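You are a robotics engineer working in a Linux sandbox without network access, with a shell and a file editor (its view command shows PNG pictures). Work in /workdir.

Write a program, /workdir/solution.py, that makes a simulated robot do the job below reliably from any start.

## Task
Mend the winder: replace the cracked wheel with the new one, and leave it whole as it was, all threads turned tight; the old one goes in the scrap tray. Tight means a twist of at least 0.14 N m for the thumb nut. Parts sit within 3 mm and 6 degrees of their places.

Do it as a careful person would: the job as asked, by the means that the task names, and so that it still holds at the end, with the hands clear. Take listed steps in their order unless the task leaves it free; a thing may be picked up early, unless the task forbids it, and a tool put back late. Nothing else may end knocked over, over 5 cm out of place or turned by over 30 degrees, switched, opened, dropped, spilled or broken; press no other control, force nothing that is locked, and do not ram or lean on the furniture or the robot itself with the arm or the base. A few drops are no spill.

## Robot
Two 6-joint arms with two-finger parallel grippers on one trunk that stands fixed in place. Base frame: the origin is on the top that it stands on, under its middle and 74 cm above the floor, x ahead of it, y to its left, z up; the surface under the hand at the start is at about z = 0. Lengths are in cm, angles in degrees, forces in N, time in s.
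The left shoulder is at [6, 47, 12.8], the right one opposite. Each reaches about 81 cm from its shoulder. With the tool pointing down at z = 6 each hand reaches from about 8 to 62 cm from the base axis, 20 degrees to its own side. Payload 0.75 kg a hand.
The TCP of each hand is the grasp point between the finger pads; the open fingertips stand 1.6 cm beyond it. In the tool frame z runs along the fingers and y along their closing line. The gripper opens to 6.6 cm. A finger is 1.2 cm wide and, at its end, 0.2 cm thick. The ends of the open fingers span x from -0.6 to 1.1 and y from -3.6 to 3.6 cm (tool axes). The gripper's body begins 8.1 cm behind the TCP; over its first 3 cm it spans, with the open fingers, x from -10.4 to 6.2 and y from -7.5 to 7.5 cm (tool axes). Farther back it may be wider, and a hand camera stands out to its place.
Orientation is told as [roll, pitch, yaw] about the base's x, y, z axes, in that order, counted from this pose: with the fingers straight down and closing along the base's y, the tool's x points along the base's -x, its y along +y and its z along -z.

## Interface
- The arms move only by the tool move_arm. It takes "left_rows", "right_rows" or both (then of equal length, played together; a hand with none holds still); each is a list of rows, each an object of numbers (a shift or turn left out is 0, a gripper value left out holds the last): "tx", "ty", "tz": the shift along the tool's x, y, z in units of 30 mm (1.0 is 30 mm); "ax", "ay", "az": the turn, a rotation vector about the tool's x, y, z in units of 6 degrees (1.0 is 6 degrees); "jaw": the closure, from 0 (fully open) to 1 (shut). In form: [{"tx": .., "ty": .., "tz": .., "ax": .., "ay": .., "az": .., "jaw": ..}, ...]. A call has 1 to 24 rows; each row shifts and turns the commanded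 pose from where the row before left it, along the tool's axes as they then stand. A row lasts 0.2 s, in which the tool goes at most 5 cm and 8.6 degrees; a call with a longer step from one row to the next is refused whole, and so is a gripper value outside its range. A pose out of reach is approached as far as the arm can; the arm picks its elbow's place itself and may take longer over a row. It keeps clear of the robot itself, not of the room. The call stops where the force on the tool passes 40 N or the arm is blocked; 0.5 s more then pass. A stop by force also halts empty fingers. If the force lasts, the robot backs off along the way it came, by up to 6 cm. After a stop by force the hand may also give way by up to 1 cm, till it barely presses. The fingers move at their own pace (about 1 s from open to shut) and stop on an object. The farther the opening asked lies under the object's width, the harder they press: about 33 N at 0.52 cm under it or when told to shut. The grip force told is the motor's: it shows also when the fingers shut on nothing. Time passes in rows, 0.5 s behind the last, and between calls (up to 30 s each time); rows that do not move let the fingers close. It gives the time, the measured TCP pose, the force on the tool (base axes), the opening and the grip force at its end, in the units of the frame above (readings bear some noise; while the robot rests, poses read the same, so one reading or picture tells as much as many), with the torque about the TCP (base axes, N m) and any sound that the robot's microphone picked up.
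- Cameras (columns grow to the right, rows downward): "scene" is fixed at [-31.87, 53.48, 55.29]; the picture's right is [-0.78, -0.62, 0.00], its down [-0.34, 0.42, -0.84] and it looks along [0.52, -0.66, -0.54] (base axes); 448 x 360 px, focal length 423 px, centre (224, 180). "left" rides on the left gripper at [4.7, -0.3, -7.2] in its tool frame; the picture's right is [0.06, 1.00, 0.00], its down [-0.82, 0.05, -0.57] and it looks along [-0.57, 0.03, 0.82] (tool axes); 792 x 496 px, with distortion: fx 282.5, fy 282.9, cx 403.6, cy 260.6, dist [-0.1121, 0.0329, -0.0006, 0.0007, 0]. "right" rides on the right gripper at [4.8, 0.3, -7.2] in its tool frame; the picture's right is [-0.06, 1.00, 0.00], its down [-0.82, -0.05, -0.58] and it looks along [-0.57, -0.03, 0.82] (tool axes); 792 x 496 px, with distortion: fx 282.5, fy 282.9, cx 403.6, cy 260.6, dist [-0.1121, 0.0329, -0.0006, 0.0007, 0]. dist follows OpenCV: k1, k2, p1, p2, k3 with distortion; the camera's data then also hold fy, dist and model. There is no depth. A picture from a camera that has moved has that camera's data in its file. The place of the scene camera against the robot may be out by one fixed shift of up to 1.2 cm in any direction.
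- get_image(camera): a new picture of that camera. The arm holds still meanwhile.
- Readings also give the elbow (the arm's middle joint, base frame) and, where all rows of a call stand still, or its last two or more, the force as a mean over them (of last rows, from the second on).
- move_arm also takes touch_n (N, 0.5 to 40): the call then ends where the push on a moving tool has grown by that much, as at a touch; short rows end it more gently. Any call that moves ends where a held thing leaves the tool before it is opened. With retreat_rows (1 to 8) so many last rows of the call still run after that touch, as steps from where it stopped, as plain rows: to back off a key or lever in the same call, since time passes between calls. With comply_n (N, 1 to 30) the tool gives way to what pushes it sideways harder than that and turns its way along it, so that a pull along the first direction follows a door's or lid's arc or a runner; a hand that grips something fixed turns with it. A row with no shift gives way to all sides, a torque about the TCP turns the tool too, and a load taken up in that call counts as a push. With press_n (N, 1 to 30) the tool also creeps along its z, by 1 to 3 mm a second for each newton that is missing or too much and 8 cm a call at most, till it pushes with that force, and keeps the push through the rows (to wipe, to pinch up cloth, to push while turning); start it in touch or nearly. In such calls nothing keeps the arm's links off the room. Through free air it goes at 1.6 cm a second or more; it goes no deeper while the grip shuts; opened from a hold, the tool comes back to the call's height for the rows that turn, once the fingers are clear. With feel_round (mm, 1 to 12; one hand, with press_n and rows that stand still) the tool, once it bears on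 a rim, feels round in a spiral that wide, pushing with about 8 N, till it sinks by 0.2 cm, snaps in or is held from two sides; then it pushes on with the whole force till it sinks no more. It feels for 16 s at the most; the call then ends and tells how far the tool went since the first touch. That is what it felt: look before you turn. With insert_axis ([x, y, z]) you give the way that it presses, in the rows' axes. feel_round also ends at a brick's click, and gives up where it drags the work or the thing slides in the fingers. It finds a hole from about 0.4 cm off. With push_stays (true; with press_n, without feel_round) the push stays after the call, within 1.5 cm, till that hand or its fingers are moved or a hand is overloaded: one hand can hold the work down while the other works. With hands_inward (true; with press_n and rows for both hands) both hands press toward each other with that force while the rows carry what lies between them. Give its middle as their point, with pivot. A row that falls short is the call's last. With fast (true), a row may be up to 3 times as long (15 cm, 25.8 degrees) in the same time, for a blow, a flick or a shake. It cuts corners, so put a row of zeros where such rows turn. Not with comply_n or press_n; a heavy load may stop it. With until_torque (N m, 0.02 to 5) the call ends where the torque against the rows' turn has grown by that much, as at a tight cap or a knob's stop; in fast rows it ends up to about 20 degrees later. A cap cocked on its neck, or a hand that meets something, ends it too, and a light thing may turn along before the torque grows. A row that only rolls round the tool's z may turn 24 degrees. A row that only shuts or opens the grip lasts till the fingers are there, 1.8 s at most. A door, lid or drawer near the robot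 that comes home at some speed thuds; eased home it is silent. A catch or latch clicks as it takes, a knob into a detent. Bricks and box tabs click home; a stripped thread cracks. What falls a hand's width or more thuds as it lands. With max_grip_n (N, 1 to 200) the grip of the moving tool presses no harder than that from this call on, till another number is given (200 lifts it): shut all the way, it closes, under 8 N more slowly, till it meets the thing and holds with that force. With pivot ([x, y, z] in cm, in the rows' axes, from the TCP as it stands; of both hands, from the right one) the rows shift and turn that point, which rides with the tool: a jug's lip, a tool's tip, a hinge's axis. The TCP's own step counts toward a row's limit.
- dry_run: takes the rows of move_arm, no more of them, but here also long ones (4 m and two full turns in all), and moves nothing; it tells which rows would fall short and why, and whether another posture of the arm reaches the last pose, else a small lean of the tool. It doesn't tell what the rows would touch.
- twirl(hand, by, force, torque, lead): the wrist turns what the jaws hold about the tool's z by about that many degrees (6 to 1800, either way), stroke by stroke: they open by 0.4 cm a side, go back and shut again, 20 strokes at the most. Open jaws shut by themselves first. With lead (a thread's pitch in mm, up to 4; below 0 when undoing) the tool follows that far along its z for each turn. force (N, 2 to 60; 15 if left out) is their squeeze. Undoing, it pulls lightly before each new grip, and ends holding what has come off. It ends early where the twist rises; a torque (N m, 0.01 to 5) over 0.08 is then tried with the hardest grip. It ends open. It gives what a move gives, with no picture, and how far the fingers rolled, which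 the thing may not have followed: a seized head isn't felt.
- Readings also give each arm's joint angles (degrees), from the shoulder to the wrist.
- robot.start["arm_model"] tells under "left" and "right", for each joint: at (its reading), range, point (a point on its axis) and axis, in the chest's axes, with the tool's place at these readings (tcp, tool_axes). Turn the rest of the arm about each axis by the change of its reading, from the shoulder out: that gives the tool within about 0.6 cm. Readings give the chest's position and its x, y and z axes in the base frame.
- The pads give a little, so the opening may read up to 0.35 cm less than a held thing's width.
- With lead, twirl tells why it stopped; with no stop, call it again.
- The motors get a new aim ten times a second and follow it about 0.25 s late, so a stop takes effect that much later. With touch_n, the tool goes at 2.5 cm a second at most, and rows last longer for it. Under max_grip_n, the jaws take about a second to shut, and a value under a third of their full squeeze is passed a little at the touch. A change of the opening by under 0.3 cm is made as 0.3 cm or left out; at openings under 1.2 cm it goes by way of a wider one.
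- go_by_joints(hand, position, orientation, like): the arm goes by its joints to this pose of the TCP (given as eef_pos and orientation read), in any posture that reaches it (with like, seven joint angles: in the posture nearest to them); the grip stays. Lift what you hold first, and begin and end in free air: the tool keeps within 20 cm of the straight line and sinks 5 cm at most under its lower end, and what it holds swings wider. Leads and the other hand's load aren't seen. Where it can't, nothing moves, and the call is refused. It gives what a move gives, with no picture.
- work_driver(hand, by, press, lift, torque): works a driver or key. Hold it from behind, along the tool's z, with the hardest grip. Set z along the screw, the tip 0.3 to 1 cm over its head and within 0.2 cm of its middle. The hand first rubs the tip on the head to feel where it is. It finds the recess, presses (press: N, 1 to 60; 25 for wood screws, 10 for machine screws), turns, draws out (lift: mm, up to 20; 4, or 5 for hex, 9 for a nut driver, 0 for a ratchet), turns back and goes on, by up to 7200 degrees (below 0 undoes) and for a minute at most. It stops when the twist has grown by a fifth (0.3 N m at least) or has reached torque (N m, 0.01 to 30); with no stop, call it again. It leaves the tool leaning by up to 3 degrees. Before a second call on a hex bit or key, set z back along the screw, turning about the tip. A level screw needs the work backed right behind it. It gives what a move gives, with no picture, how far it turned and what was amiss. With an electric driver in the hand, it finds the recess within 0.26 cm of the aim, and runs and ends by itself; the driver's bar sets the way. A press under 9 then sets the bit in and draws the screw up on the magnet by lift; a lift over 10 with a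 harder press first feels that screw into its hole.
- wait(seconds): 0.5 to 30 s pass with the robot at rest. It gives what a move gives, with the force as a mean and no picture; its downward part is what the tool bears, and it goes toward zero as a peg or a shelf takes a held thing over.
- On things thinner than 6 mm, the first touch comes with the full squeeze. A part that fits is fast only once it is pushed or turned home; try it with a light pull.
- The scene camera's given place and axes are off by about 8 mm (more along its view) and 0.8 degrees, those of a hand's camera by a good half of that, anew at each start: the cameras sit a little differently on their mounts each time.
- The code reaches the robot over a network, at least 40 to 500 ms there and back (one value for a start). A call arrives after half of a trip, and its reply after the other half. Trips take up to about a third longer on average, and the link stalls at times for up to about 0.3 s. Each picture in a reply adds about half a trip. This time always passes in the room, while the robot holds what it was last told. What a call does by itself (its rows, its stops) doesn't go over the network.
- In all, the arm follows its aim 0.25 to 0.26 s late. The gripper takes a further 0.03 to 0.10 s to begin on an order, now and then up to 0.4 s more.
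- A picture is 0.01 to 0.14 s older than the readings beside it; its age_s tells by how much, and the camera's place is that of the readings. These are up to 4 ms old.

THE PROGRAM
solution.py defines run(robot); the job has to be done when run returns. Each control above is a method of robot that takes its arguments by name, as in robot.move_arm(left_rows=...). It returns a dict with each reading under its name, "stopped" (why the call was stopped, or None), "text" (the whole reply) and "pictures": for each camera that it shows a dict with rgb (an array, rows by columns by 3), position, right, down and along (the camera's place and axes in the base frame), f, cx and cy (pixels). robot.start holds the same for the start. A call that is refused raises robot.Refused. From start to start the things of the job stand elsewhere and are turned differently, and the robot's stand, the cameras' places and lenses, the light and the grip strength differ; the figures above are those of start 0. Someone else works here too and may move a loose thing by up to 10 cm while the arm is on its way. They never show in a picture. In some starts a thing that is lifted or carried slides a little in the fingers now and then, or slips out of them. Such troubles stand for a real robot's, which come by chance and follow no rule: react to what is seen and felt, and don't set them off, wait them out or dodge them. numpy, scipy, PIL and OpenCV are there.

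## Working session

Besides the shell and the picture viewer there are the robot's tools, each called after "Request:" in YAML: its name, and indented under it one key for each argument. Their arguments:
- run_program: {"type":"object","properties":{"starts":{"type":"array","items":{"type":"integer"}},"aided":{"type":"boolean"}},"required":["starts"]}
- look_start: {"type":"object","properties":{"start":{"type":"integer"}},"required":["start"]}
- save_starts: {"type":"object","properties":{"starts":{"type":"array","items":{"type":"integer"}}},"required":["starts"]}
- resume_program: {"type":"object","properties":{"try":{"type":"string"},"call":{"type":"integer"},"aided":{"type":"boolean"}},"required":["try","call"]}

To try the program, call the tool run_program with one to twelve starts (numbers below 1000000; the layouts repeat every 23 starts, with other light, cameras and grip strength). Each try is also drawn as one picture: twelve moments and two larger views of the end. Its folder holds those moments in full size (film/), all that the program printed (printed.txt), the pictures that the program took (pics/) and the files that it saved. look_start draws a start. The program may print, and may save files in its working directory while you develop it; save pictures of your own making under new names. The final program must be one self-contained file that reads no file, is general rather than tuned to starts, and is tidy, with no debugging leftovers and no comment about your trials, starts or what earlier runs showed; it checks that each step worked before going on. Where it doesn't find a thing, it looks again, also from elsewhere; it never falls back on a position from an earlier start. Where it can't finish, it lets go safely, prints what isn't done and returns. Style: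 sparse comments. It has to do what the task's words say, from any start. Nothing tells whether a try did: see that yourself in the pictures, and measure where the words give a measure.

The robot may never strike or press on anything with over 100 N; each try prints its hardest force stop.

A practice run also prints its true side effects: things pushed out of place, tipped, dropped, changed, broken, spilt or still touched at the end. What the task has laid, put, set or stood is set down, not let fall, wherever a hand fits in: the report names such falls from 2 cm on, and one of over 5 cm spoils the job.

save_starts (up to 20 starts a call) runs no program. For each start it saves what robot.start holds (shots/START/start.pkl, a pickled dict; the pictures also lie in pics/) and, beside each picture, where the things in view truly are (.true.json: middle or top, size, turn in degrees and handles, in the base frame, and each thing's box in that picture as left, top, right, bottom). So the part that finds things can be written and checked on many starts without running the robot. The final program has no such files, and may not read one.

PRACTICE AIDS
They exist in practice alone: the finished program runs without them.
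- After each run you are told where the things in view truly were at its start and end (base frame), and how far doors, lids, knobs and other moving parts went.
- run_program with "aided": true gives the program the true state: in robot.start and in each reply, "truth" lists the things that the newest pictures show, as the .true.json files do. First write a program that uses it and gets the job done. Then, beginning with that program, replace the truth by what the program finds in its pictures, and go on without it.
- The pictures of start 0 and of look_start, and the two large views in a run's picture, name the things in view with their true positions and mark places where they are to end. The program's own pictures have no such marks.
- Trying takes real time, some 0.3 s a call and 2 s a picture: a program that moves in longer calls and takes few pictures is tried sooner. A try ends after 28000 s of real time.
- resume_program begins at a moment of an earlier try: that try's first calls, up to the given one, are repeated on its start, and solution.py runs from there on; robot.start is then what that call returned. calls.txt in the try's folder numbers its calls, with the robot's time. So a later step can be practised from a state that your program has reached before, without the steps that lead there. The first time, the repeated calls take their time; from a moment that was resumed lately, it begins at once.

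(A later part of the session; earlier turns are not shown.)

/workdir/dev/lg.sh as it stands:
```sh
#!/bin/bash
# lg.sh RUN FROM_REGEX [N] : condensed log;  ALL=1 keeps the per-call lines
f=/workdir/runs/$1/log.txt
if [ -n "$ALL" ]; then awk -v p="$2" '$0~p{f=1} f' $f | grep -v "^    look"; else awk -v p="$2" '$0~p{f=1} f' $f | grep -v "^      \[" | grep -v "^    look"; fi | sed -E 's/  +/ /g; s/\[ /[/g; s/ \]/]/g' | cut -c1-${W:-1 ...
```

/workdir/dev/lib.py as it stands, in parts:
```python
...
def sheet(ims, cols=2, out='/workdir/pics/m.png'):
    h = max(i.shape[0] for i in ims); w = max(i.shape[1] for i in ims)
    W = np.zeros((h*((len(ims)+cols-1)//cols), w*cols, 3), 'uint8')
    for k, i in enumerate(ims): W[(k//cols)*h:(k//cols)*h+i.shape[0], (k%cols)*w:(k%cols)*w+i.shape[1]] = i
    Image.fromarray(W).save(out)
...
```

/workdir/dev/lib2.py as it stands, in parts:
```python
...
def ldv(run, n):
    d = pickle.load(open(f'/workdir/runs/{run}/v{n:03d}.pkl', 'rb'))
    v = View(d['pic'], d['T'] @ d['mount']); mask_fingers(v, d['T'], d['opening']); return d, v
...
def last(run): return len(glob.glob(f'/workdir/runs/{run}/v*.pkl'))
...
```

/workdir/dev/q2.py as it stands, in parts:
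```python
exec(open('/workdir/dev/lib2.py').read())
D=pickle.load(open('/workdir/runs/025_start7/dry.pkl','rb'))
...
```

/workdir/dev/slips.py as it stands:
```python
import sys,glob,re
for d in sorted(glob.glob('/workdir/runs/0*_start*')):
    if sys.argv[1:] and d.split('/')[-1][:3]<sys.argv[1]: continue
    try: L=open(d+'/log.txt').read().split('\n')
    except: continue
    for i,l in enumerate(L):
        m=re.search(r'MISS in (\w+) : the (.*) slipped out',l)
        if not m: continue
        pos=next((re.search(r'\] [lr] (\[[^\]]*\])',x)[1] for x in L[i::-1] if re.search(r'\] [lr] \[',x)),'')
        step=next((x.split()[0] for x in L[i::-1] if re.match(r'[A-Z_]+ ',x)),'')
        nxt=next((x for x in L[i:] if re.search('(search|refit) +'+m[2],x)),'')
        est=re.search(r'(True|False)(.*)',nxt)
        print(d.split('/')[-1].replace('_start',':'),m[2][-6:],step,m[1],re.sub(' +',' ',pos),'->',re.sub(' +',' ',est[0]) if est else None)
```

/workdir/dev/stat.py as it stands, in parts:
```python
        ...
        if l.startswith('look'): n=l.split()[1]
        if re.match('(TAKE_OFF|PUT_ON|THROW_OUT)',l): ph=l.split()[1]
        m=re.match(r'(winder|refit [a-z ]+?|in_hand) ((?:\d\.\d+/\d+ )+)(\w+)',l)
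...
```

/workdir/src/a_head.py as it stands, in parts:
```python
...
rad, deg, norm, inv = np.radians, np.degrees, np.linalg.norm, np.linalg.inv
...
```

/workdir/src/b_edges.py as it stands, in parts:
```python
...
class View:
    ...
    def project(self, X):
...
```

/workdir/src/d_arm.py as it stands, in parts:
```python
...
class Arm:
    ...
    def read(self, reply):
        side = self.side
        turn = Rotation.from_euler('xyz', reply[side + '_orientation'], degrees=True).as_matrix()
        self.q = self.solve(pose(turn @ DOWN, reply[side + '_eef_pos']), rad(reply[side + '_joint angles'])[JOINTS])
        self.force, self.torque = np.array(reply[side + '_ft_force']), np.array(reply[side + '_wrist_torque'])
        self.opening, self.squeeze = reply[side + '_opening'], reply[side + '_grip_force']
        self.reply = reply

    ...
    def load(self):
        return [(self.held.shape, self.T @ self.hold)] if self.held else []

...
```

Request:
run_program:
  starts: [136,137,138,139,140,141,142,143,144,145]
  aided: true

```text
start 136: the program ran to its end; ended at 1033 s after 552 calls; force stops 4, the hardest at 48 N; side effects: none; picture: runs/030_start136/film.png
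truly, at the start (base frame, cm): bobbin winder middle [18.5, -0.7, 3.8], turned -81.0 degrees; new wheel middle [20.7, -22.4, 2.3], turned -164.0 degrees; bearing bridge middle [18.0, 2.3, 4.1], turned -81.0 degrees; crank middle [17.9, 2.8, 7.2], turned -81.0 degrees; thumb nut middle [18.0, 2.3, 7.0], turned -81.0 degrees; cracked wheel middle [18.0, 2.3, 3.5], turned -81.0 degrees; scrap tray top [15.1, 27.2, 0.4], turned -101.0 degrees; winder leaflet middle [38.9, 2.1, 13.3], turned -87.0 degrees; scrap tray middle [15.1, 27.2, 1.3], turned -101.0 degrees; spare wheel board middle [13.7, -24.3, 1.0], turned -64.0 degrees
truly, at the end (base frame, cm): bobbin winder middle [18.5, -0.7, 3.8], turned -81.0 degrees; new wheel middle [18.0, 2.3, 3.5], turned 159.0 degrees; bearing bridge middle [18.0, 2.3, 4.1], turned -81.0 degrees; crank middle [18.2, 2.8, 7.2], turned -113.0 degrees; thumb nut middle [14.3, 1.0, 5.4], turned 5.0 degrees; cracked wheel middle [43.4, 38.0, 1.7], turned -107.0 degrees; scrap tray top [15.1, 29.1, 0.4], turned -101.0 degrees; spare wheel board middle [13.7, -24.3, 1.0], turned -64.0 degrees; winder leaflet middle [38.9, 2.1, 13.3], turned -87.0 degrees; scrap tray middle [15.1, 29.1, 1.3], turned -101.0 degrees
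Trying again: the thumb nut slipped out
Trying again: the crank slipped out
Trying again: the cracked wheel slipped out
Trying again: the bearing bridge slipped out
Trying again: the bearing bridge slipped out
Trying again: the fingers met something over the thumb nut
Trying again: the fingers met something over the thumb nut
Trying again: the fingers met something over the thumb nut
Trying again: the fingers did not close on the thumb nut
Trying again: the thumb nut slipped out
Trying again: the thumb nut is not where it was
Trying again: the thumb nut is not where it was
Trying again: the thumb nut is not where it was
Trying again: the winder was not where it had been
While clearing up: the thumb nut cannot be placed as it is held
While clearing up: the thumb nut cannot be placed as it is held
Not done: the thumb nut could not be brought to its place

start 137: the program ran to its end; ended at 714 s after 410 calls; force stops 0; side effects: none; picture: runs/030_start137/film.png
truly, at the start (base frame, cm): bobbin winder middle [16.6, -4.2, 3.8], turned -58.0 degrees; new wheel middle [24.6, -27.5, 2.5], turned -15.0 degrees; bearing bridge middle [15.0, -1.7, 4.1], turned -58.0 degrees; crank middle [14.7, -1.2, 7.2], turned -58.0 degrees; thumb nut middle [15.0, -1.7, 7.0], turned -58.0 degrees; cracked wheel middle [15.0, -1.7, 3.5], turned -58.0 degrees; scrap tray top [14.5, 16.8, 0.4], turned -83.0 degrees; winder leaflet middle [46.0, -2.0, 13.3], turned -98.0 degrees; spare wheel board middle [19.8, -26.0, 1.0], turned -102.0 degrees; scrap tray middle [14.5, 16.8, 1.3], turned -83.0 degrees
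truly, at the end (base frame, cm): bobbin winder middle [16.6, -3.4, 3.8], turned -61.0 degrees; new wheel middle [15.2, -0.8, 3.5], turned 61.0 degrees; bearing bridge middle [15.1, -0.8, 4.1], turned -61.0 degrees; crank middle [14.0, -7.0, 5.3], turned -38.0 degrees; thumb nut middle [25.0, 6.4, 0.8], turned 9.0 degrees; cracked wheel middle [14.4, 16.8, 2.1], turned -71.0 degrees; scrap tray top [15.3, 15.7, 0.4], turned -82.0 degrees; scrap tray middle [15.3, 15.7, 1.3], turned -82.0 degrees; winder leaflet middle [46.0, -2.0, 13.3], turned -98.0 degrees; spare wheel board middle [19.3, -25.7, 1.0], turned -102.0 degrees; folded teal t-shirt middle [30.6, 72.6, 3.0], turned -89.0 degrees; folded teal t-shirt middle [31.2, 73.1, 1.0], turned -91.0 degrees
Trying again: the crank slipped out
Trying again: the bearing bridge slipped out
Trying again: the new wheel slipped out
Trying again: the bearing bridge is not seen in the hand
While clearing up: the bearing bridge slipped out
Trying again: the fingers met something over the crank
Trying again: the crank slipped out
Trying again: no arm can take the crank
Trying again: no arm can take the crank
Trying again: no arm can take the crank
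Trying again: no arm can take the crank
Trying again: no arm can take the crank
Trying again: no arm can take the crank
Trying again: no arm can take the crank
Not done: the crank could not be brought to its place

start 138: the program ran to its end; ended at 536 s after 324 calls; force stops 0; side effects: none; picture: runs/030_start138/film.png
truly, at the start (base frame, cm): bobbin winder middle [18.2, -2.5, 3.8], turned -94.0 degrees; new wheel middle [18.9, -24.3, 2.5], turned -16.0 degrees; bearing bridge middle [18.4, 0.5, 4.1], turned -94.0 degrees; crank middle [18.4, 1.0, 7.2], turned -94.0 degrees; thumb nut middle [18.4, 0.5, 7.0], turned -94.0 degrees; cracked wheel middle [18.4, 0.5, 3.5], turned -94.0 degrees; scrap tray top [14.7, 21.3, 0.4], turned -63.0 degrees; winder leaflet middle [39.1, -4.1, 13.3], turned -97.0 degrees; spare wheel board middle [14.9, -21.3, 1.0], turned -107.0 degrees; scrap tray middle [14.7, 21.3, 1.3], turned -63.0 degrees
truly, at the end (base frame, cm): bobbin winder middle [18.2, -2.5, 3.8], turned -94.0 degrees; new wheel middle [18.3, 0.5, 3.5], turned -82.0 degrees; bearing bridge middle [18.3, 0.6, 4.1], turned -94.0 degrees; crank middle [18.4, 1.0, 7.2], turned -93.0 degrees; thumb nut middle [18.4, 0.5, 7.8], turned -39.0 degrees; cracked wheel middle [14.5, 21.5, 2.1], turned -93.0 degrees; scrap tray top [14.7, 21.3, 0.4], turned -63.0 degrees; scrap tray middle [14.7, 21.3, 1.3], turned -63.0 degrees; spare wheel board middle [14.9, -21.3, 1.0], turned -107.0 degrees; winder leaflet middle [39.1, -4.1, 13.3], turned -97.0 degrees
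Trying again: the thumb nut slipped out
Trying again: the crank slipped out
Trying again: the bearing bridge slipped out
Trying again: the new wheel slipped out
Trying again: the new wheel slipped out
The winder is mended and the cracked wheel is in the scrap tray.

start 139: the program ran to its end; ended at 664 s after 392 calls; force stops 0; side effects: scrap tray was pushed out of place; picture: runs/030_start139/film.png
truly, at the start (base frame, cm): bobbin winder middle [14.8, 2.6, 3.8], turned -101.0 degrees; new wheel middle [18.9, -15.8, 2.5], turned 39.0 degrees; bearing bridge middle [15.4, 5.5, 4.1], turned -101.0 degrees; crank middle [15.5, 6.0, 7.2], turned -101.0 degrees; thumb nut middle [15.4, 5.5, 7.0], turned -101.0 degrees; cracked wheel middle [15.4, 5.5, 3.5], turned -101.0 degrees; scrap tray top [15.4, 24.7, 0.4], turned -91.0 degrees; winder leaflet middle [39.0, -0.7, 13.3], turned -93.0 degrees; spare wheel board middle [13.1, -19.2, 1.0], turned -99.0 degrees; scrap tray middle [15.4, 24.7, 1.3], turned -91.0 degrees
truly, at the end (base frame, cm): bobbin winder middle [14.8, 2.9, 3.8], turned -100.0 degrees; new wheel middle [15.3, 5.9, 3.5], turned 38.0 degrees; bearing bridge middle [12.1, 21.0, 2.1], turned -143.0 degrees; crank middle [26.4, 30.2, 1.9], turned -47.0 degrees; thumb nut middle [23.0, 16.6, 0.8], turned -43.0 degrees; cracked wheel middle [8.2, 19.0, 3.5], turned -114.0 degrees; scrap tray top [10.6, 21.2, 0.4], turned -88.0 degrees; scrap tray middle [10.6, 21.2, 1.3], turned -88.0 degrees; spare wheel board middle [13.1, -19.2, 1.0], turned -99.0 degrees; winder leaflet middle [39.0, -0.7, 13.3], turned -93.0 degrees
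Trying again: the nut has moved
Trying again: the thumb nut slipped out
Trying again: the crank slipped out
Trying again: the crank slipped out
Trying again: the bearing bridge slipped out
Trying again: the cracked wheel slipped out
Trying again: the cracked wheel slipped out
Trying again: the new wheel slipped out
Trying again: the fingers met something over the bearing bridge
Trying again: the fingers met something over the bearing bridge
Trying again: the fingers met something over the bearing bridge
Trying again: the fingers met something over the bearing bridge
Trying again: the fingers met something over the bearing bridge
Trying again: the fingers met something over the bearing bridge
Trying again: the fingers met something over the bearing bridge
Trying again: the fingers met something over the bearing bridge
Trying again: the bearing bridge is not where it was
Not done: the bearing bridge could not be brought to its place

start 140: the program ran to its end; ended at 877 s after 404 calls; force stops 0; side effects: none; picture: runs/030_start140/film.png
truly, at the start (base frame, cm): bobbin winder middle [18.5, -1.8, 3.8], turned -108.0 degrees; new wheel middle [13.3, -30.4, 2.5], turned 159.0 degrees; bearing bridge middle [19.4, 1.1, 4.1], turned -108.0 degrees; crank middle [19.6, 1.6, 7.2], turned -108.0 degrees; thumb nut middle [19.4, 1.1, 7.0], turned -108.0 degrees; cracked wheel middle [19.4, 1.1, 3.5], turned -108.0 degrees; scrap tray top [17.1, 20.5, 0.4], turned -106.0 degrees; winder leaflet middle [42.8, -3.5, 13.3], turned -90.0 degrees; scrap tray middle [17.1, 20.5, 1.3], turned -106.0 degrees; spare wheel board middle [18.5, -31.2, 1.0], turned -106.0 degrees
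truly, at the end (base frame, cm): bobbin winder middle [18.5, -1.8, 3.8], turned -108.0 degrees; new wheel middle [19.4, 1.1, 3.5], turned 131.0 degrees; bearing bridge middle [19.5, 1.1, 4.1], turned 72.0 degrees; crank middle [24.8, -7.6, 2.5], turned -149.0 degrees; thumb nut middle [35.9, 31.0, 0.8], turned -66.0 degrees; cracked wheel middle [17.1, 21.1, 2.1], turned -108.0 degrees; scrap tray top [17.0, 20.9, 0.4], turned -105.0 degrees; winder leaflet middle [42.8, -3.5, 13.3], turned -90.0 degrees; spare wheel board middle [18.6, -31.4, 1.0], turned -106.0 degrees; scrap tray middle [17.0, 20.9, 1.3], turned -105.0 degrees
Trying again: the bearing bridge slipped out
Trying again: the cracked wheel slipped out
Trying again: the new wheel slipped out
Trying again: the new wheel slipped out
Trying again: the bearing bridge slipped out
Trying again: the crank slipped out
Trying again: the crank slipped out
Trying again: the crank is not where it was
Trying again: the crank is not where it was
Trying again: the crank is not where it was
Trying again: the crank is not where it was
Trying again: the crank is not where it was
Trying again: the crank is not where it was
Trying again: the crank is not where it was
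Not done: the crank could not be brought to its place

start 141: the program ran to its end; ended at 1001 s after 460 calls; force stops 0; side effects: none; picture: runs/030_start141/film.png
truly, at the start (base frame, cm): bobbin winder middle [17.9, -1.6, 3.8], turned -126.0 degrees; new wheel middle [16.5, -33.0, 2.4], turned -142.0 degrees; bearing bridge middle [19.7, 0.8, 4.1], turned -126.0 degrees; crank middle [20.0, 1.2, 7.2], turned -126.0 degrees; thumb nut middle [19.7, 0.8, 7.0], turned -126.0 degrees; cracked wheel middle [19.7, 0.8, 3.5], turned -126.0 degrees; scrap tray top [21.9, 21.5, 0.4], turned -116.0 degrees; winder leaflet middle [46.3, -6.7, 13.3], turned -82.0 degrees; spare wheel board middle [20.1, -26.0, 1.0], turned -75.0 degrees; scrap tray middle [21.9, 21.5, 1.3], turned -116.0 degrees
truly, at the end (base frame, cm): bobbin winder middle [17.9, -1.6, 3.8], turned -126.0 degrees; new wheel middle [19.7, 0.9, 3.5], turned -175.0 degrees; bearing bridge middle [19.6, 0.8, 4.1], turned -126.0 degrees; crank middle [35.2, 29.5, 1.3], turned -168.0 degrees; thumb nut middle [21.8, 16.6, 1.2], turned -117.0 degrees; cracked wheel middle [23.2, 22.0, 2.1], turned -142.0 degrees; scrap tray top [21.9, 21.2, 0.4], turned -116.0 degrees; scrap tray middle [21.9, 21.2, 1.3], turned -116.0 degrees; spare wheel board middle [18.9, -26.6, 1.0], turned -74.0 degrees; winder leaflet middle [46.3, -6.7, 13.3], turned -82.0 degrees
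Trying again: the thumb nut slipped out
Trying again: the crank slipped out
Trying again: the crank slipped out
Trying again: the bearing bridge slipped out
Trying again: the cracked wheel found no clear place to lie on
Trying again: the cracked wheel slipped out
Trying again: the fingers met something over the bearing bridge
Trying again: the fingers met something over the bearing bridge
Trying again: the crank is not where it was
Trying again: the crank is not where it was
Trying again: the crank is not where it was
Trying again: the crank is not where it was
Trying again: the crank is not where it was
Trying again: the crank is not where it was
Trying again: the crank is not where it was
Trying again: the crank is not where it was
Not done: the crank could not be brought to its place

start 142: the program ran to its end; ended at 899 s after 611 calls; force stops 0; side effects: none; picture: runs/030_start142/film.png
truly, at the start (base frame, cm): bobbin winder middle [13.0, 0.2, 3.8], turned -86.0 degrees; new wheel middle [15.0, -24.4, 2.5], turned 163.0 degrees; bearing bridge middle [12.8, 3.2, 4.1], turned -86.0 degrees; crank middle [12.8, 3.7, 7.2], turned -86.0 degrees; thumb nut middle [12.8, 3.2, 7.0], turned -86.0 degrees; cracked wheel middle [12.8, 3.2, 3.5], turned -86.0 degrees; scrap tray top [17.9, 27.9, 0.4], turned -121.0 degrees; winder leaflet middle [43.4, -4.6, 13.3], turned -85.0 degrees; scrap tray middle [17.9, 27.9, 1.3], turned -121.0 degrees; spare wheel board middle [19.5, -22.8, 1.0], turned -102.0 degrees
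truly, at the end (base frame, cm): bobbin winder middle [13.0, 0.7, 3.8], turned -86.0 degrees; new wheel middle [12.8, 3.6, 3.5], turned 167.0 degrees; bearing bridge middle [12.9, 3.7, 4.1], turned -86.0 degrees; crank middle [12.7, 4.1, 7.2], turned -82.0 degrees; thumb nut middle [12.8, 3.7, 7.0], turned 23.0 degrees; cracked wheel middle [16.3, 26.7, 2.1], turned -87.0 degrees; scrap tray top [18.7, 27.6, 0.4], turned -122.0 degrees; scrap tray middle [18.7, 27.6, 1.3], turned -122.0 degrees; spare wheel board middle [19.5, -22.8, 1.0], turned -102.0 degrees; winder leaflet middle [43.4, -4.6, 13.3], turned -85.0 degrees
Trying again: the thumb nut slipped out
Trying again: the new wheel slipped out
Trying again: the new wheel is not seen in the hand
While clearing up: the new wheel slipped out
Trying again: the bearing bridge slipped out
Trying again: the crank slipped out
Trying again: the crank slipped out
Trying again: the fingers met something over the thumb nut
Trying again: the fingers met something over the thumb nut
Trying again: the fingers met something over the thumb nut
Trying again: the fingers met something over the thumb nut
Trying again: the thumb nut is not where it was
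Trying again: the fingers met something over the thumb nut
Trying again: the fingers met something over the thumb nut
Trying again: the thumb nut slipped out
The winder is mended and the cracked wheel is in the scrap tray.

start 143: the program ran to its end; ended at 1067 s after 515 calls; force stops 0; side effects: winder nut on the floor; picture: runs/030_start143/film.png
truly, at the start (base frame, cm): bobbin winder middle [17.5, 3.0, 3.8], turned -85.0 degrees; new wheel middle [19.1, -24.7, 2.5], turned -63.0 degrees; bearing bridge middle [17.2, 6.0, 4.1], turned -85.0 degrees; crank middle [17.2, 6.5, 7.2], turned -85.0 degrees; thumb nut middle [17.2, 6.0, 7.0], turned -85.0 degrees; cracked wheel middle [17.2, 6.0, 3.5], turned -85.0 degrees; scrap tray top [14.1, 25.7, 0.4], turned -108.0 degrees; winder leaflet middle [39.0, -2.5, 13.3], turned -88.0 degrees; scrap tray middle [14.1, 25.7, 1.3], turned -108.0 degrees; spare wheel board middle [15.7, -18.8, 1.0], turned -103.0 degrees
truly, at the end (base frame, cm): bobbin winder middle [17.5, 3.1, 3.8], turned -85.0 degrees; new wheel middle [17.2, 6.0, 3.5], turned -116.0 degrees; bearing bridge middle [17.2, 6.0, 4.1], turned -85.0 degrees; crank middle [17.1, 6.9, 7.3], turned -87.0 degrees; cracked wheel middle [14.1, 26.0, 2.1], turned -124.0 degrees; scrap tray top [14.2, 25.9, 0.4], turned -108.0 degrees; scrap tray middle [14.2, 25.9, 1.3], turned -108.0 degrees; winder leaflet middle [39.0, -2.5, 13.3], turned -88.0 degrees; spare wheel board middle [15.7, -18.8, 1.0], turned -103.0 degrees
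Trying again: the thumb nut slipped out
Trying again: the crank slipped out
Trying again: the bearing bridge slipped out
Trying again: the cracked wheel slipped out
Trying again: the cracked wheel slipped out
Trying again: the cracked wheel slipped out
Trying again: the thumb nut is not where it was
Trying again: the thumb nut is not found
Trying again: the thumb nut is not where it was
Trying again: the thumb nut is not where it was
Trying again: the thumb nut is not where it was
Trying again: the thumb nut is not where it was
Trying again: the thumb nut is not where it was
Trying again: the thumb nut is not where it was
Trying again: the thumb nut is not where it was
Not done: the thumb nut could not be brought to its place

start 144: the program ran to its end; ended at 616 s after 308 calls; force stops 1, the hardest at 47 N; side effects: none; picture: runs/030_start144/film.png
truly, at the start (base frame, cm): bobbin winder middle [23.2, -7.2, 3.8], turned -100.0 degrees; new wheel middle [23.9, -28.9, 2.5], turned 33.0 degrees; bearing bridge middle [23.7, -4.3, 4.1], turned -100.0 degrees; crank middle [23.8, -3.8, 7.2], turned -100.0 degrees; thumb nut middle [23.7, -4.3, 7.0], turned -100.0 degrees; cracked wheel middle [23.7, -4.3, 3.5], turned -100.0 degrees; scrap tray top [13.0, 14.5, 0.4], turned -107.0 degrees; winder leaflet middle [45.2, -8.6, 13.3], turned -96.0 degrees; scrap tray middle [13.0, 14.5, 1.3], turned -107.0 degrees; spare wheel board middle [19.5, -30.3, 1.0], turned -95.0 degrees
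truly, at the end (base frame, cm): bobbin winder middle [23.2, -7.2, 3.8], turned -100.0 degrees; new wheel middle [23.7, -4.3, 3.5], turned -18.0 degrees; bearing bridge middle [23.7, -4.3, 4.1], turned -100.0 degrees; crank middle [20.9, 2.1, 1.0], turned -169.0 degrees; thumb nut middle [19.8, -22.1, 0.8], turned 37.0 degrees; cracked wheel middle [12.9, 14.6, 2.1], turned 157.0 degrees; scrap tray top [13.0, 14.6, 0.4], turned -107.0 degrees; spare wheel board middle [19.5, -30.4, 1.0], turned -94.0 degrees; winder leaflet middle [45.2, -8.6, 13.3], turned -96.0 degrees; scrap tray middle [13.0, 14.6, 1.3], turned -107.0 degrees
Trying again: the thumb nut slipped out
Trying again: the crank slipped out
Trying again: the bearing bridge slipped out
Trying again: the bearing bridge is not where it was
Trying again: the bearing bridge slipped out
Trying again: the cracked wheel slipped out
Trying again: the fingers met something over the new wheel
Trying again: the new wheel is not seen in the hand
While clearing up: the new wheel slipped out
Trying again: no arm can take the crank
Trying again: no arm can take the crank
Trying again: no arm can take the crank
Trying again: no arm can take the crank
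Trying again: no arm can take the crank
Trying again: no arm can take the crank
Trying again: no arm can take the crank
Trying again: no arm can take the crank
Trying again: no arm can take the crank
Not done: the crank could not be brought to its place

start 145: the program ran to its end; ended at 618 s after 344 calls; force stops 0; side effects: wheel worn was dropped, not set down; picture: runs/030_start145/film.png
truly, at the start (base frame, cm): bobbin winder middle [17.1, -8.1, 3.8], turned -72.0 degrees; new wheel middle [14.4, -34.2, 2.4], turned 77.0 degrees; bearing bridge middle [16.2, -5.3, 4.1], turned -72.0 degrees; crank middle [16.1, -4.8, 7.2], turned -72.0 degrees; thumb nut middle [16.2, -5.3, 7.0], turned -72.0 degrees; cracked wheel middle [16.2, -5.3, 3.5], turned -72.0 degrees; scrap tray top [21.1, 16.1, 0.4], turned -106.0 degrees; winder leaflet middle [43.9, -4.0, 13.3], turned -100.0 degrees; scrap tray middle [21.1, 16.1, 1.3], turned -106.0 degrees; spare wheel board middle [21.5, -28.8, 1.0], turned -95.0 degrees
truly, at the end (base frame, cm): bobbin winder middle [17.1, -8.1, 3.8], turned -72.0 degrees; new wheel middle [14.6, -35.5, 2.3], turned 71.0 degrees; bearing bridge middle [45.9, 30.4, 0.5], turned -29.0 degrees; crank middle [42.7, -44.9, 0.7], turned -30.0 degrees; thumb nut middle [22.9, -40.2, 0.8], turned 146.0 degrees; cracked wheel middle [16.8, 5.6, 1.7], turned 79.0 degrees; scrap tray top [21.2, 16.3, 0.4], turned -107.0 degrees; scrap tray middle [21.2, 16.3, 1.3], turned -107.0 degrees; spare wheel board middle [21.5, -28.8, 1.0], turned -95.0 degrees; winder leaflet middle [43.9, -4.0, 13.3], turned -100.0 degrees
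Trying again: the thumb nut slipped out
Trying again: the crank slipped out
Trying again: the crank slipped out
Trying again: the crank slipped out
Trying again: the crank found no clear place to lie on
While clearing up: the crank found no clear place to lie on
While clearing up: there is no room for the crank
Trying again: the cracked wheel slipped out
Trying again: the fingers did not close on the cracked wheel
Trying again: the fingers did not close on the cracked wheel
Trying again: the fingers did not close on the cracked wheel
Trying again: the fingers did not close on the cracked wheel
Trying again: the fingers did not close on the cracked wheel
Trying again: the fingers did not close on the cracked wheel
Trying again: the fingers did not close on the cracked wheel
Trying again: the fingers did not close on the cracked wheel
Not done: the cracked wheel could not be brought to its place
```

```bash
cd /workdir; python3 dev/slips.py 030 | sed -E 's/030://; s/TAKE_OFF/off/; s/PUT_ON/on/; s/THROW_OUT/out/; s/\. /.0 /g; s/\[ /[/g; s/ \]/]/g' | python3 -c "
import sys,re
for l in sys.stdin:
    print(re.sub(r'(-?\d+\.\d+)',lambda m:'%.0f'%float(m[1]) if abs(float(m[1]))>9 else '%.1f'%float(m[1]),l.strip()))"
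```

```text
136 mb nut off carry [18 23 11] -> True [14 19 0.0] [0.0 0.0 0.] TRUE [14 19 0.0] yaw 145 tilt 180
136 crank off carry [18 19 11] -> True [18 11 1.2] [-0.2 -6.0 -108] TRUE [18 12 -0.2] yaw -109 tilt 10
136  wheel out take [19 2.3 14] -> True w[-0.1 -0.0 1.8] [0.0 0.0 81] TRUEw [-0.0 -0.0 1.8] yaw 1 tilt 0
136 bridge on mount [21 24 11] -> True [27 29 1.0] [-10 0.7 -75] TRUE [27 29 0.0] yaw -76 tilt 13
136 bridge on mount [25 30 11] -> True [27 32 0.0] [0.0 0.0 30] TRUE [27 32 0.0] yaw 31 tilt 0
136 mb nut on mount [16 17 11] -> True [15 19 -0.3] [0.0 0.0 0.1] TRUE [15 19 0.0] yaw 151 tilt 180
137 crank off carry [28 -40 7.4] -> True [23 -34 -0.1] [0.0 0.0 2.4] TRUE [24 -34 0.0] yaw 2 tilt 0
137 bridge off carry [22 19 10] -> True [19 13 2.4] [0.0 0.0 -71] TRUE [20 13 2.6] yaw -70 tilt 0
137  wheel on mount [18 -17 13] -> True [21 -22 0.5] [0.0 0.0 0.] TRUE [22 -22 0.8] yaw 20 tilt 0
137 bridge RECOVER carry [15 -1.7 11] -> True w[-0.5 0.1 4.5] [-0.1 -26 -5.6] TRUEw [-0.6 0.1 3.7] yaw -5 tilt 25
137 crank on mount [15 -2.2 12] -> True [13 -8.0 0.1] [5.0 8.6 -37] TRUE [14 -7.3 1.1] yaw -38 tilt 27
138 mb nut off set_down [38 31 6.3] -> True [37 31 -0.1] [0.0 0.0 0.] TRUE [37 31 0.0] yaw -49 tilt 0
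138 crank off carry [23 24 10] -> True [25 12 0.1] [0.0 0.0 -179] TRUE [25 12 0.0] yaw 180 tilt 0
138 bridge off carry [32 37 7.9] -> True [28 31 -0.1] [0.2 -7.0 -91] TRUE [28 31 0.0] yaw -92 tilt 0
138  wheel on take [19 -24 10] -> True [19 -24 0.8] [0.0 0.0 0.] TRUE [19 -25 0.8] yaw -13 tilt 0
138  wheel on mount [18 0.5 14] -> True [18 -4.6 4.3] [0.0 0.0 -0.] TRUE [18 -4.7 4.3] yaw -59 tilt 0
139 mb nut off carry [21 21 11] -> True [23 17 -0.0] [0.0 0.0 -0.] TRUE [23 17 0.0] yaw -43 tilt 180
139 crank off take [16 6.2 12] -> True w[-0.0 -0.1 5.5] [0.0 0.0 1.3] TRUEw [-0.0 -0.0 5.3] yaw 1 tilt 0
139 crank off carry [31 31 7.7] -> True [27 30 0.1] [0.0 0.0 -48] TRUE [27 30 0.0] yaw -47 tilt 0
139 bridge off carry [24 30 8.9] -> True [17 24 1.4] [8.3 -0.4 -148] TRUE [17 24 0.4] yaw -147 tilt 10
139  wheel out take [16 5.8 14] -> True w[-0.1 -0.0 1.8] [0.0 0.0 101.] TRUEw [-0.0 -0.0 1.8] yaw 2 tilt 0
139  wheel out carry [16 25 10] -> True [14 23 2.1] [2.7 -23 -0.9] TRUE [13 23 -0.2] yaw -115 tilt 23
139  wheel on take [19 -17 12] -> True [19 -16 0.8] [0.0 0.0 0.] TRUE [18 -17 0.8] yaw 38 tilt 0
140 bridge off carry [22 11 12] -> True [22 11 -0.1] [0.0 0.0 -103] TRUE [22 10 0.0] yaw 77 tilt 180
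140  wheel out set_down [18 21 7.7] -> True [17 21 0.3] [0.0 0.0 -0.] TRUE [17 21 0.4] yaw -108 tilt 0
140  wheel on mount [20 -2.0 14] -> True [17 -13 1.0] [12 -4.8 -0.5] TRUE [16 -14 -0.3] yaw 136 tilt 13
140  wheel on mount [19 -8.4 14] -> True [17 -13 1.0] [12 -5.0 -0.5] TRUE [16 -14 -0.4] yaw 130 tilt 13
140 bridge on mount [39 34 8.4] -> True [45 35 -0.1] [0.0 0.0 -179] TRUE [45 34 0.0] yaw 1 tilt 180
140 crank on mount [22 -21 12] -> True [18 -28 0.3] [0.0 0.0 -142] TRUE [18 -28 0.8] yaw -142 tilt 0
140 crank on mount [20 1.8 12] -> False TRUE [24 -7.9 -0.9] yaw -149 tilt 90
141 mb nut off carry [23 25 10] -> True [21 17 0.7] [0.0 0.0 -0.] TRUE [22 17 0.4] yaw -118 tilt 0
141 crank off carry [21 8.0 12] -> True w[-0.1 -0.1 6.0] [-2.1 -7.6 1.3] TRUEw [-0.3 0.1 4.2] yaw 1 tilt 13
141 crank off carry [39 29 7.7] -> True [35 28 2.7] [55 19 -170] TRUE [34 29 -0.7] yaw -169 tilt 90
141 bridge off carry [23 -32 9] -> True [22 -24 0.8] [0.0 0.0 -151.] TRUE [23 -24 0.8] yaw -150 tilt 0
141  wheel out carry [22 21 9] -> True [23 22 0.5] [0.0 0.0 0.] TRUE [23 22 0.4] yaw -142 tilt 0
142 mb nut off carry [23 27 10] -> True [22 28 -0.0] [0.0 0.0 0.] TRUE [22 29 0.4] yaw 32 tilt 180
142  wheel on mount [14 -10 13] -> True [11 -16 0.5] [0.0 0.0 0.] TRUE [11 -16 0.0] yaw 164 tilt 5
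142  wheel RECOVER carry [13 3.1 14] -> True w[0.0 0.0 1.9] [0.0 0.0 86] TRUEw [0.1 0.0 1.8] yaw -107 tilt 0
142 bridge on mount [32 33 9] -> True [39 38 0.2] [0.0 0.0 -92] TRUE [40 38 0.0] yaw -92 tilt 0
142 crank on mount [18 20 13] -> True [20 24 2.0] [0.0 0.0 -117] TRUE [21 24 1.8] yaw -117 tilt 5
142 crank on mount [17 18 12] -> True [19 22 1.9] [0.0 0.0 -110] TRUE [20 22 1.8] yaw -111 tilt 5
142 mb nut on mount [13 13 15] -> True [12 12 -0.2] [0.0 0.0 0.] TRUE [13 12 0.0] yaw 109 tilt 180
143 mb nut off set_down [32 31 5.9] -> True [32 31 -0.2] [0.0 0.0 0.] TRUE [32 31 0.0] yaw -144 tilt 0
143 crank off carry [31 39 7.2] -> True [27 36 0.2] [-5.5 -0.7 -141] TRUE [27 35 0.0] yaw -142 tilt 0
143 bridge off take [18 5.5 11] -> True w[0.0 -0.1 3.6] [5.6 0.8 0.0] TRUEw [0.1 -0.1 3.6] yaw -0 tilt 0
143  wheel out take [18 5.7 10] -> True w[0.0 -0.0 1.9] [0.0 0.0 84] TRUEw [0.1 -0.1 1.8] yaw -6 tilt 0
143  wheel out throw_out [15 16 14] -> True [15 13 1.0] [-13 -1.9 0.2] TRUE [15 14 -0.4] yaw -117 tilt 14
143  wheel out take [15 14 13] -> True [15 14 1.0] [-12 -2.2 0.2] TRUE [15 15 -0.4] yaw -115 tilt 13
144 mb nut off carry [19 -29 10] -> True [20 -25 0.4] [0.0 0.0 -0.] TRUE [20 -25 0.8] yaw -59 tilt 0
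144 crank off carry [25 -36 8.9] -> True [23 -30 3.7] [8.1 -0.3 -142] TRUE [23 -30 4.3] yaw -140 tilt 0
144 bridge off carry [22 -22 12] -> True [24 -19 -0.2] [0.0 0.0 -100] TRUE [23 -18 0.0] yaw -100 tilt 23
144 bridge off carry [24 -29 11] -> True [23 -20 -0.2] [0.0 0.0 -104] TRUE [23 -20 0.0] yaw -103 tilt 0
144  wheel out throw_out [16 4.0 14] -> True [16 1.7 1.1] [-2.4 -11 0.2] TRUE [16 2.1 -0.2] yaw -173 tilt 13
144  wheel RECOVER carry [24 -4.7 14] -> True w[0.0 0.0 2.0] [0.0 0.0 101] TRUEw [0.1 -0.0 1.8] yaw 82 tilt 0
145 mb nut off carry [25 -37 8.8] -> True [23 -41 -0.1] [0.0 0.0 0.] TRUE [23 -40 0.0] yaw 146 tilt 180
145 crank off carry [19 -12 13] -> True w[-0.1 0.0 5.2] [0.0 0.0 1.6] TRUEw [0.1 -0.0 5.3] yaw 1 tilt 0
145 crank off take [18 -5.7 12] -> True [21 -4.3 3.0] [5.4 -3.2 -60] TRUE [20 -3.9 1.8] yaw -59 tilt 180
145 crank off take [21 -4.2 12] -> True [21 -4.2 2.8] [0.0 0.0 -53] TRUE [20 -3.7 1.8] yaw -52 tilt 180
145  wheel out throw_out [19 -1.3 14] -> True [18 5.5 2.0] [8.0 0.5 0.0] TRUE [17 5.6 0.0] yaw 79 tilt 180
```

```bash
cd /workdir; for s in 136 142; do echo == $s; sh dev/lg.sh 030_start$s 'PUT_ON thumb' 400 | grep -n 'thumb nut\|lower\|MISS\|in_hand' | grep -v 'CLOSE_IN\|PUT_ON\|plan' | cut -c1-150 | tail -${N:-22}; done
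```

```text
== 136
101: search thumb nut 20.0 0.00/0 0.00/0 0.41/16 0.47/32 0.80/43 0.00/0 1.00/8 0.41/27 0.31/12 0.00/0 0.00/0 0.00/0 0.00/0 0.00/0 0.51/18 0.00/0 0.00/
102: search thumb nut 20.0 0.53/30 0.62/40 0.54/36 0.64/43 0.67/28 0.32/18 0.60/11 0.35/7 0.47/29 0.55/36 0.51/31 0.53/25 0.54/32 0.60/33 0.70/43 0.45
103: search thumb nut 20.0 0.61/41 0.55/37 0.42/28 0.72/28 0.65/37 0.40/24 0.31/12 0.40/17 0.60/40 0.59/30 0.45/22 0.00/0 0.42/28 0.63/21 0.45/30 0.00
104: search thumb nut 20.0 0.55/37 0.53/31 0.48/32 0.43/29 0.39/26 0.33/23 0.29/20 0.00/0 0.00/0 0.55/30 0.59/40 0.64/43 0.39/26 0.41/28 0.38/26 0.45/
105: search thumb nut 20.0 0.80/50 0.53/36 0.00/0 0.74/10 0.62/42 0.42/28 0.46/31 0.83/29 1.00/9 0.65/17 0.47/27 0.64/43 0.93/58 0.53/35 0.64/43 0.53/
109: refit thumb nut 0.54/35 False TRUE [14.5 0.9 4.6] yaw 5 tilt 0
110: search thumb nut 12.0 0.60/39 0.37/25 0.44/29 0.39/26 0.00/0 0.03/0 0.03/0 0.00/0 0.01/0 0.58/31 0.54/35 0.56/36 0.54/36 0.42/28 0.38/25 0.40/27 
113: refit thumb nut 0.68/44 True [15.03 29.18 3.02] [0. 0. -0.] TRUE [14.5 0.9 4.6] yaw 5 tilt 0
114: refit thumb nut 0.65/42 True [14.95 29.22 3.04] [0. 0. -0.] TRUE [14.5 0.9 4.6] yaw 5 tilt 0
115: lower left 5.2 10.0 touched False dz -0.10 
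116: TAKE left thumb nut t=975
117: in_hand 0.53/28 0.63/33 hold [0.39 -0.04 1.55] [0.7 -0.7 -50.3] at [14.73 29.5 6.23] [3.9 2.8 0.4] TRUE [14.5 0.9 4.6] yaw 5 tilt 0
119: in_hand 0.53/28 0.56/27 hold [0.38 -0.02 1.56] [0.6 -0.7 -50.2] at [17.72 12.43 14.41] [1.1 -0.3 28.6] TRUE [14.5 0.9 4.6] yaw 5 tilt 0
121: in_hand 0.53/27 0.58/29 hold [0.86 -0.04 1.12] [-12.3 9.5 -51.3] at w[-0.23 -0.56 10.83] [13.1 10.1 111.] TRUE [14.5 0.9 4.6] yaw 5 tilt 0
124: in_hand 0.32/16 0.55/28 hold [0.99 -0.01 1.19] [-26.1 20. -54.4] at w[0.15 -0.09 8.57] [12.4 10.5 60.2] TRUE [14.3 1. 4.6] yaw 5 tilt 0
129:!! MISS in offer : the winder was not where it had been 0.78/165
132: in_hand 0.62/32 0.63/33 hold [1. 0.01 1.13] [-25.4 19.6 -54.1] at [33.26 41.83 5.77] [-0.1 0.8 60.3] TRUE [14.3 1. 4.6] yaw 5 tilt 0
134: in_hand 0.61/33 0.64/34 hold [1.18 0.02 1.42] [-25.1 19.2 -53.7] at [30.31 35.91 5.73] [-0.4 -0.6 -0.9] TRUE [14.3 1. 4.6] yaw 5 tilt 0
136: in_hand 0.55/30 0.59/32 hold [0.82 0.01 1.24] [-47.1 31.7 -63.8] at [14.17 13.58 8.59] [19.3 15.4 -41.8] TRUE [14.3 1. 4.6] yaw 5 tilt 0
138: lower left 0.0 6.0 touched True dz 3.76 [43.43 38.25 2.8] [16.6 15.2 -43.3]
139:FIND thumb nut t=1026
140: search thumb nut 20.0 0.99/53 0.44/28 0.46/25 0.31/18 True [43.29 38.18 1.92] [0. 0. -0.] TRUE [14.3 1. 4.6] yaw 5 tilt 0
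== 142
87: refit thumb nut 0.92/56 True [11.87 11.58 -0.26] [0. 0. -0.] TRUE [12.6 11.9 0.] yaw 140 tilt 180
88: lower left 1.9 10.0 touched True dz 0.10 
89: TAKE left thumb nut t=839
90: in_hand 0.84/41 hold [-0.17 0.01 1.99] [-18.3 -6.5 70.7] at [12.09 11.94 10.12] [1.9 -0.2 -0.5] TRUE [12.9 12.2 10.2] yaw 139 tilt 179
92: DROP thumb nut
93:!! MISS in mount : the thumb nut slipped out
95:FIND thumb nut t=848
97: search thumb nut 20.0 1.00/54 0.00/0 0.90/60 0.70/7 True [12.2 12.31 -0.23] [0. 0. 0.] TRUE [13.1 12.5 0.] yaw 109 tilt 180
101: refit thumb nut 0.97/59 True [12.23 12.4 -0.37] [0. 0. -0.] TRUE [13.1 12.5 0.] yaw 109 tilt 180
102: refit thumb nut 0.92/57 True [12.3 12.32 -0.3] [0. 0. -0.] TRUE [13.1 12.5 0.] yaw 109 tilt 180
103: lower left 1.8 10.0 touched False dz 0.10 
104: TAKE left thumb nut t=866
105: in_hand 0.88/44 hold [-0.27 -0. 1.99] [-17.8 -6.3 71.1] at [12.1 12.54 10.23] [0.6 -0.2 -0.3] TRUE [12.9 12.7 10.4] yaw 109 tilt 180
107: in_hand 0.84/42 hold [-0.31 0. 2.03] [-18.3 -6.5 71.2] at [11.91 13.43 14.72] [0.2 0.2 -85.8] TRUE [12.7 13.7 14.9] yaw 23 tilt 179
109: in_hand 0.84/42 hold [-0.3 0. 2.05] [-17.8 -6.3 71.1] at w[-0.19 0.03 9.87] [-0.5 0.7 0.2] TRUEw [0.1 0.1 10.1] yaw 109 tilt 179
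112: in_hand 0.80/40 hold [-0.32 -0. 2.05] [-18.3 -6.6 71.2] at w[-0. 0.02 8.24] [0.4 -0.1 -0.2] TRUEw [-0.01 0.01 8.6] yaw 109 tilt 179
114: lower left 9.2 7.0 touched True dz 2.14 w[0.15 0.05 8.34] [0.5 -0.6 -0.]
115: in_hand 0.82/41 hold [-0.3 -0.01 2.04] [-17.9 -6.4 71.2] at w[0.15 0.04 8.36] [0.1 -0.4 -0.] TRUEw [0.1 0.1 8.6] yaw 109 tilt 180
117: in_hand 0.84/42 hold [-0.32 -0.01 2.05] [-18.4 -6.6 71.2] at w[-0.01 0.01 8.28] [0.5 -0.1 -0.1] TRUEw [-0.01 0.01 8.5] yaw 109 tilt 179
119: lower left 9.2 7.0 touched False dz -0.03 w[-0.02 0. 6.17] [-0.1 -0.2 0.1]
120: in_hand 0.87/45 hold [-0.31 -0.01 2.04] [-17.7 -6.5 71.2] at w[-0.01 -0.01 6.18] [-0.8 -0.1 0.1] TRUEw [-0.01 0.01 6.4] yaw 109 tilt 179
123: refit thumb nut 0.92/56 True w[-0.05 -0. 6.09] [0. 0. 0.1] TRUEw [-0.01 0.01 6.3] yaw 109 tilt 180
```

```bash
cd /workdir; cat > /tmp/t.py <<'E'
exec(open('/workdir/dev/lib2.py').read())
ims=[]
def pickviews(run,name,cond,k=2,held=None):
    out=[]
    for n in range(1,last(run)+1):
        d,v=ldv(run,n); t=next((x for x in d['truth'] or [] if x['name']==name and 'centre' in x),None)
        if t and cond(t) and (held is None or (d['held']==name)==held):
            uv=v.project(np.array([t['centre']]))[0]; dist=norm(v.C[:3,3]-t['centre'])
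            if 60<uv[0]<730 and 50<uv[1]<440: out.append((dist,n,uv,v,t))
    return sorted(out,key=first)[:k]
def crop(v,uv,r,label):
    x,y=np.int32(uv); im=cv2.getRectSubPix(v.rgb,(2*r,2*r),(float(x),float(y))); im=cv2.resize((255*(im/255.)**.8).astype('uint8'),(300,300),interpolation=cv2.INTER_CUBIC); cv2.putText(im,label,(4,18),0,.55,(255,255,0),2); return im
for run,c in (('030_start142',lambda t:t['tilt']>170),('030_start136',lambda t:t['tilt']>170),('030_start138',lambda t:t['tilt']<5 and t['centre'][2]<5 or t['centre'][2]>9)):
    for h in (True,False):
        for dist,n,uv,v,t in pickviews(run,'thumb nut',c,1,h): ims.append(crop(v,uv,75,f"{run[-3:]}/{n} t{t['tilt']}"))
for run in ('030_start140','030_start141','030_start144'):
    for dist,n,uv,v,t in pickviews(run,'crank',lambda t:t['tilt']>60,1): ims.append(crop(v,uv,150,f"{run[-3:]}/{n} t{t['tilt']}"))
for dist,n,uv,v,t in pickviews('030_start145','crank',lambda t:t['tilt']>60,1,False): ims.append(crop(v,uv,150,f"145/{n} t{t['tilt']}"))
for dist,n,uv,v,t in pickviews('030_start145','cracked wheel',lambda t:t['tilt']>60,1,False): ims.append(crop(v,uv,150,f"145/{n} t{t['tilt']}"))
for dist,n,uv,v,t in pickviews('030_start137','crank',lambda t:t['tilt']>20,1,False): ims.append(crop(v,uv,150,f"137/{n} t{t['tilt']}"))
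sheet(ims,4)
E
python3 /tmp/t.py
```

```text
(no output)
```

View /workdir/pics/m.png

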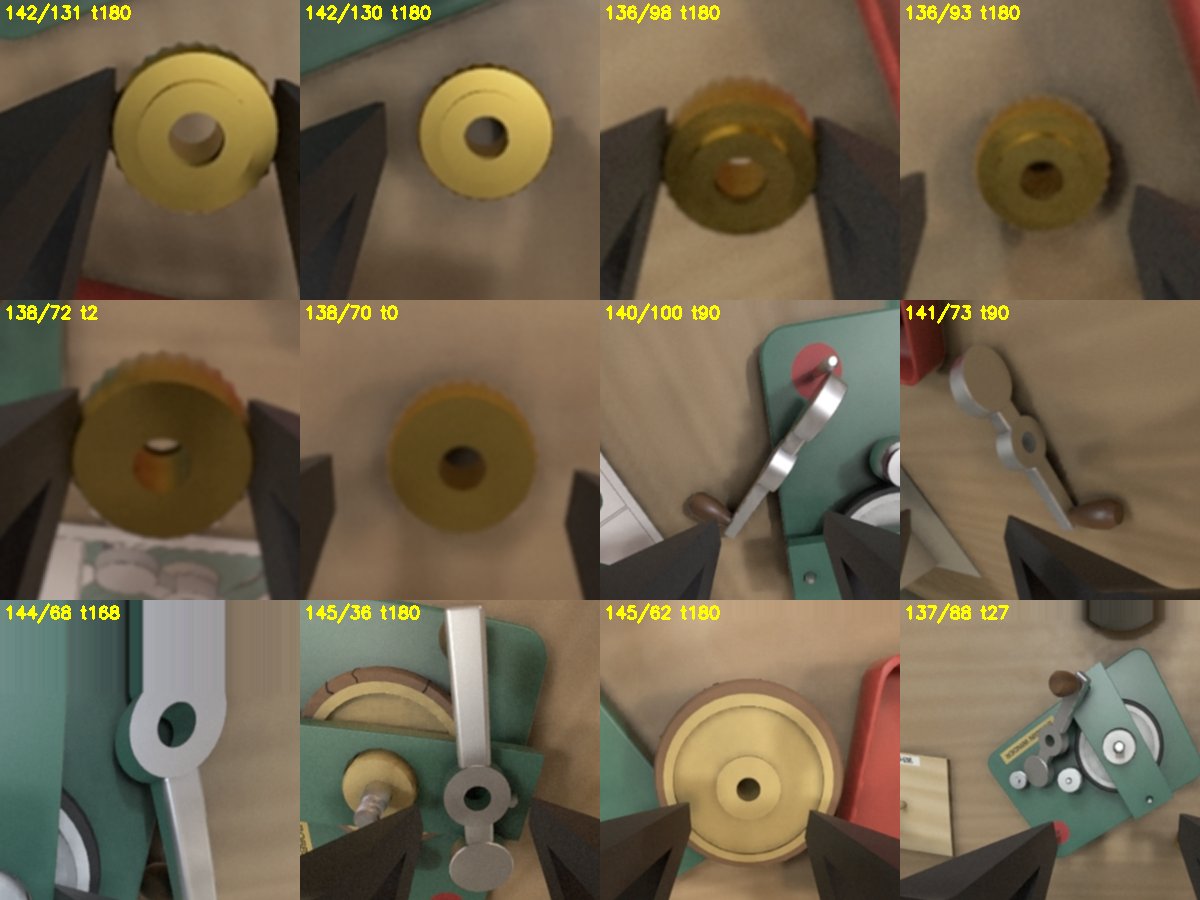

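```bash
cd /workdir; cat > /tmp/t.py <<'E'
import pickle,glob,sys
run,name=sys.argv[1:3]; last=None
for f in sorted(glob.glob(f'/workdir/runs/{run}/v*.pkl')):
    d=pickle.load(open(f,'rb')); t=next((x for x in d['truth'] or [] if x['name']==name and 'centre' in x),None)
    s=t and (tuple(round(c) for c in t['centre']),t['tilt']//10)
    if t and s!=last: print(f[-7:-4],round(d['t']),d['side'],d['held'],t['centre'],t['yaw'],t['tilt'])
    last=s or last
E
cp /tmp/t.py dev/life.py; python3 dev/life.py 030_start143 'thumb nut' | tail -5; grep -n 'MISS\|^[A-Z]' runs/030_start143/log.txt | sed -n '18,40p' | cut -c1-100;  python3 dev/life.py 030_start144 crank | tail -5; python3 dev/life.py 030_start145 crank | tail -3;  sh dev/lg.sh 030_start137 'DROP crank' 400 | grep 'search crank' | tail -1 | W=400 cut -c1-400; grep 'search  crank' runs/030_start137/log.txt | tail -1
```

```text
087 733 left thumb nut [17.2, 6.2, 9.1] -109.0 2
089 742 left thumb nut [17.2, 6.1, 7.8] -108.0 0
090 746 left None [0.5, 23.6, 1.4] -28.0 90
091 752 left None [-52.5, 205.0, -72.6] 86.0 90
092 757 left None [-40.6, 268.6, -72.6] -154.0 90
360:!! MISS in take : the cracked wheel slipped out
361:RECOVER  t=484
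364:FIND cracked wheel t=487
369:THROW_OUT cracked wheel t=488
393:!! MISS in throw_out : the cracked wheel slipped out 0.96/136
394:RECOVER  t=511
396:FIND cracked wheel t=512
401:THROW_OUT cracked wheel t=514
423:!! MISS in take : the cracked wheel slipped out
424:RECOVER  t=537
426:FIND cracked wheel t=538
431:THROW_OUT cracked wheel t=540
470:PUT_ON new wheel t=576
523:PUT_ON bearing bridge t=621
578:PUT_ON crank t=666
626:PUT_ON thumb nut t=704
681:!! MISS in release : the thumb nut is not where it was 0.37/25 0.58/39 0.00/0 0.00/0 0.67/44 0.4
682:RECOVER  t=746
684:FIND thumb nut t=750
723:!! MISS in find : the thumb nut is not found 0.43/29 0.36/24 0.41/28 0.43/29 0.00/0 0.23/14 0.33
724:RECOVER  t=816
726:FIND thumb nut t=821
739:PUT_ON thumb nut t=841
047 466 right None [23.5, -29.3, 6.2] -138.0 0
049 475 right new wheel [23.4, -29.3, 11.4] -137.0 0
050 479 right new wheel [23.0, -14.3, 15.1] 172.0 1
051 482 right new wheel [22.9, -4.4, 15.1] 172.0 1
052 489 right new wheel [20.9, 2.1, 1.0] -169.0 168
045 422 right crank [37.2, -38.6, 5.1] 46.0 179
046 425 right crank [34.0, -45.6, 5.0] -30.0 179
047 440 right None [42.7, -44.9, 0.7] -30.0 164
 search crank 20.0 0.51/31 0.68/60 0.57/34 0.46/28 0.50/23 0.57/49 0.48/44 0.35/17 0.30/29 0.55/53 0.50/47 0.54/50 0.26/25 0.55/52 0.32/30 0.32/30 0.51/39 0.41/28 0.37/26
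   search  crank  20.0 0.51/31 0.68/60 0.57/34 0.46/28 0.50/23 0.57/49 0.48/44 0.35/17 0.30/29 0.55/53 0.50/47 0.54/50 0.26/25 0.55/52 0.32/30 0.32/30 0.51/39 0.41/28 0.37/26 0.54/46 0.43/36 0.42/36 0.42/35 0.47/26 0.44/35 0.45/34 0.38/29 0.48/30 0.50/35 0.46/43 0.51/38 0.52/34 0.50/43 0.49/45 True [13.16 -8.01  0.09] [  5.    8.6 -36.6] TRUE [14.43 -7.34  1.1 ] yaw -38 tilt 27
```

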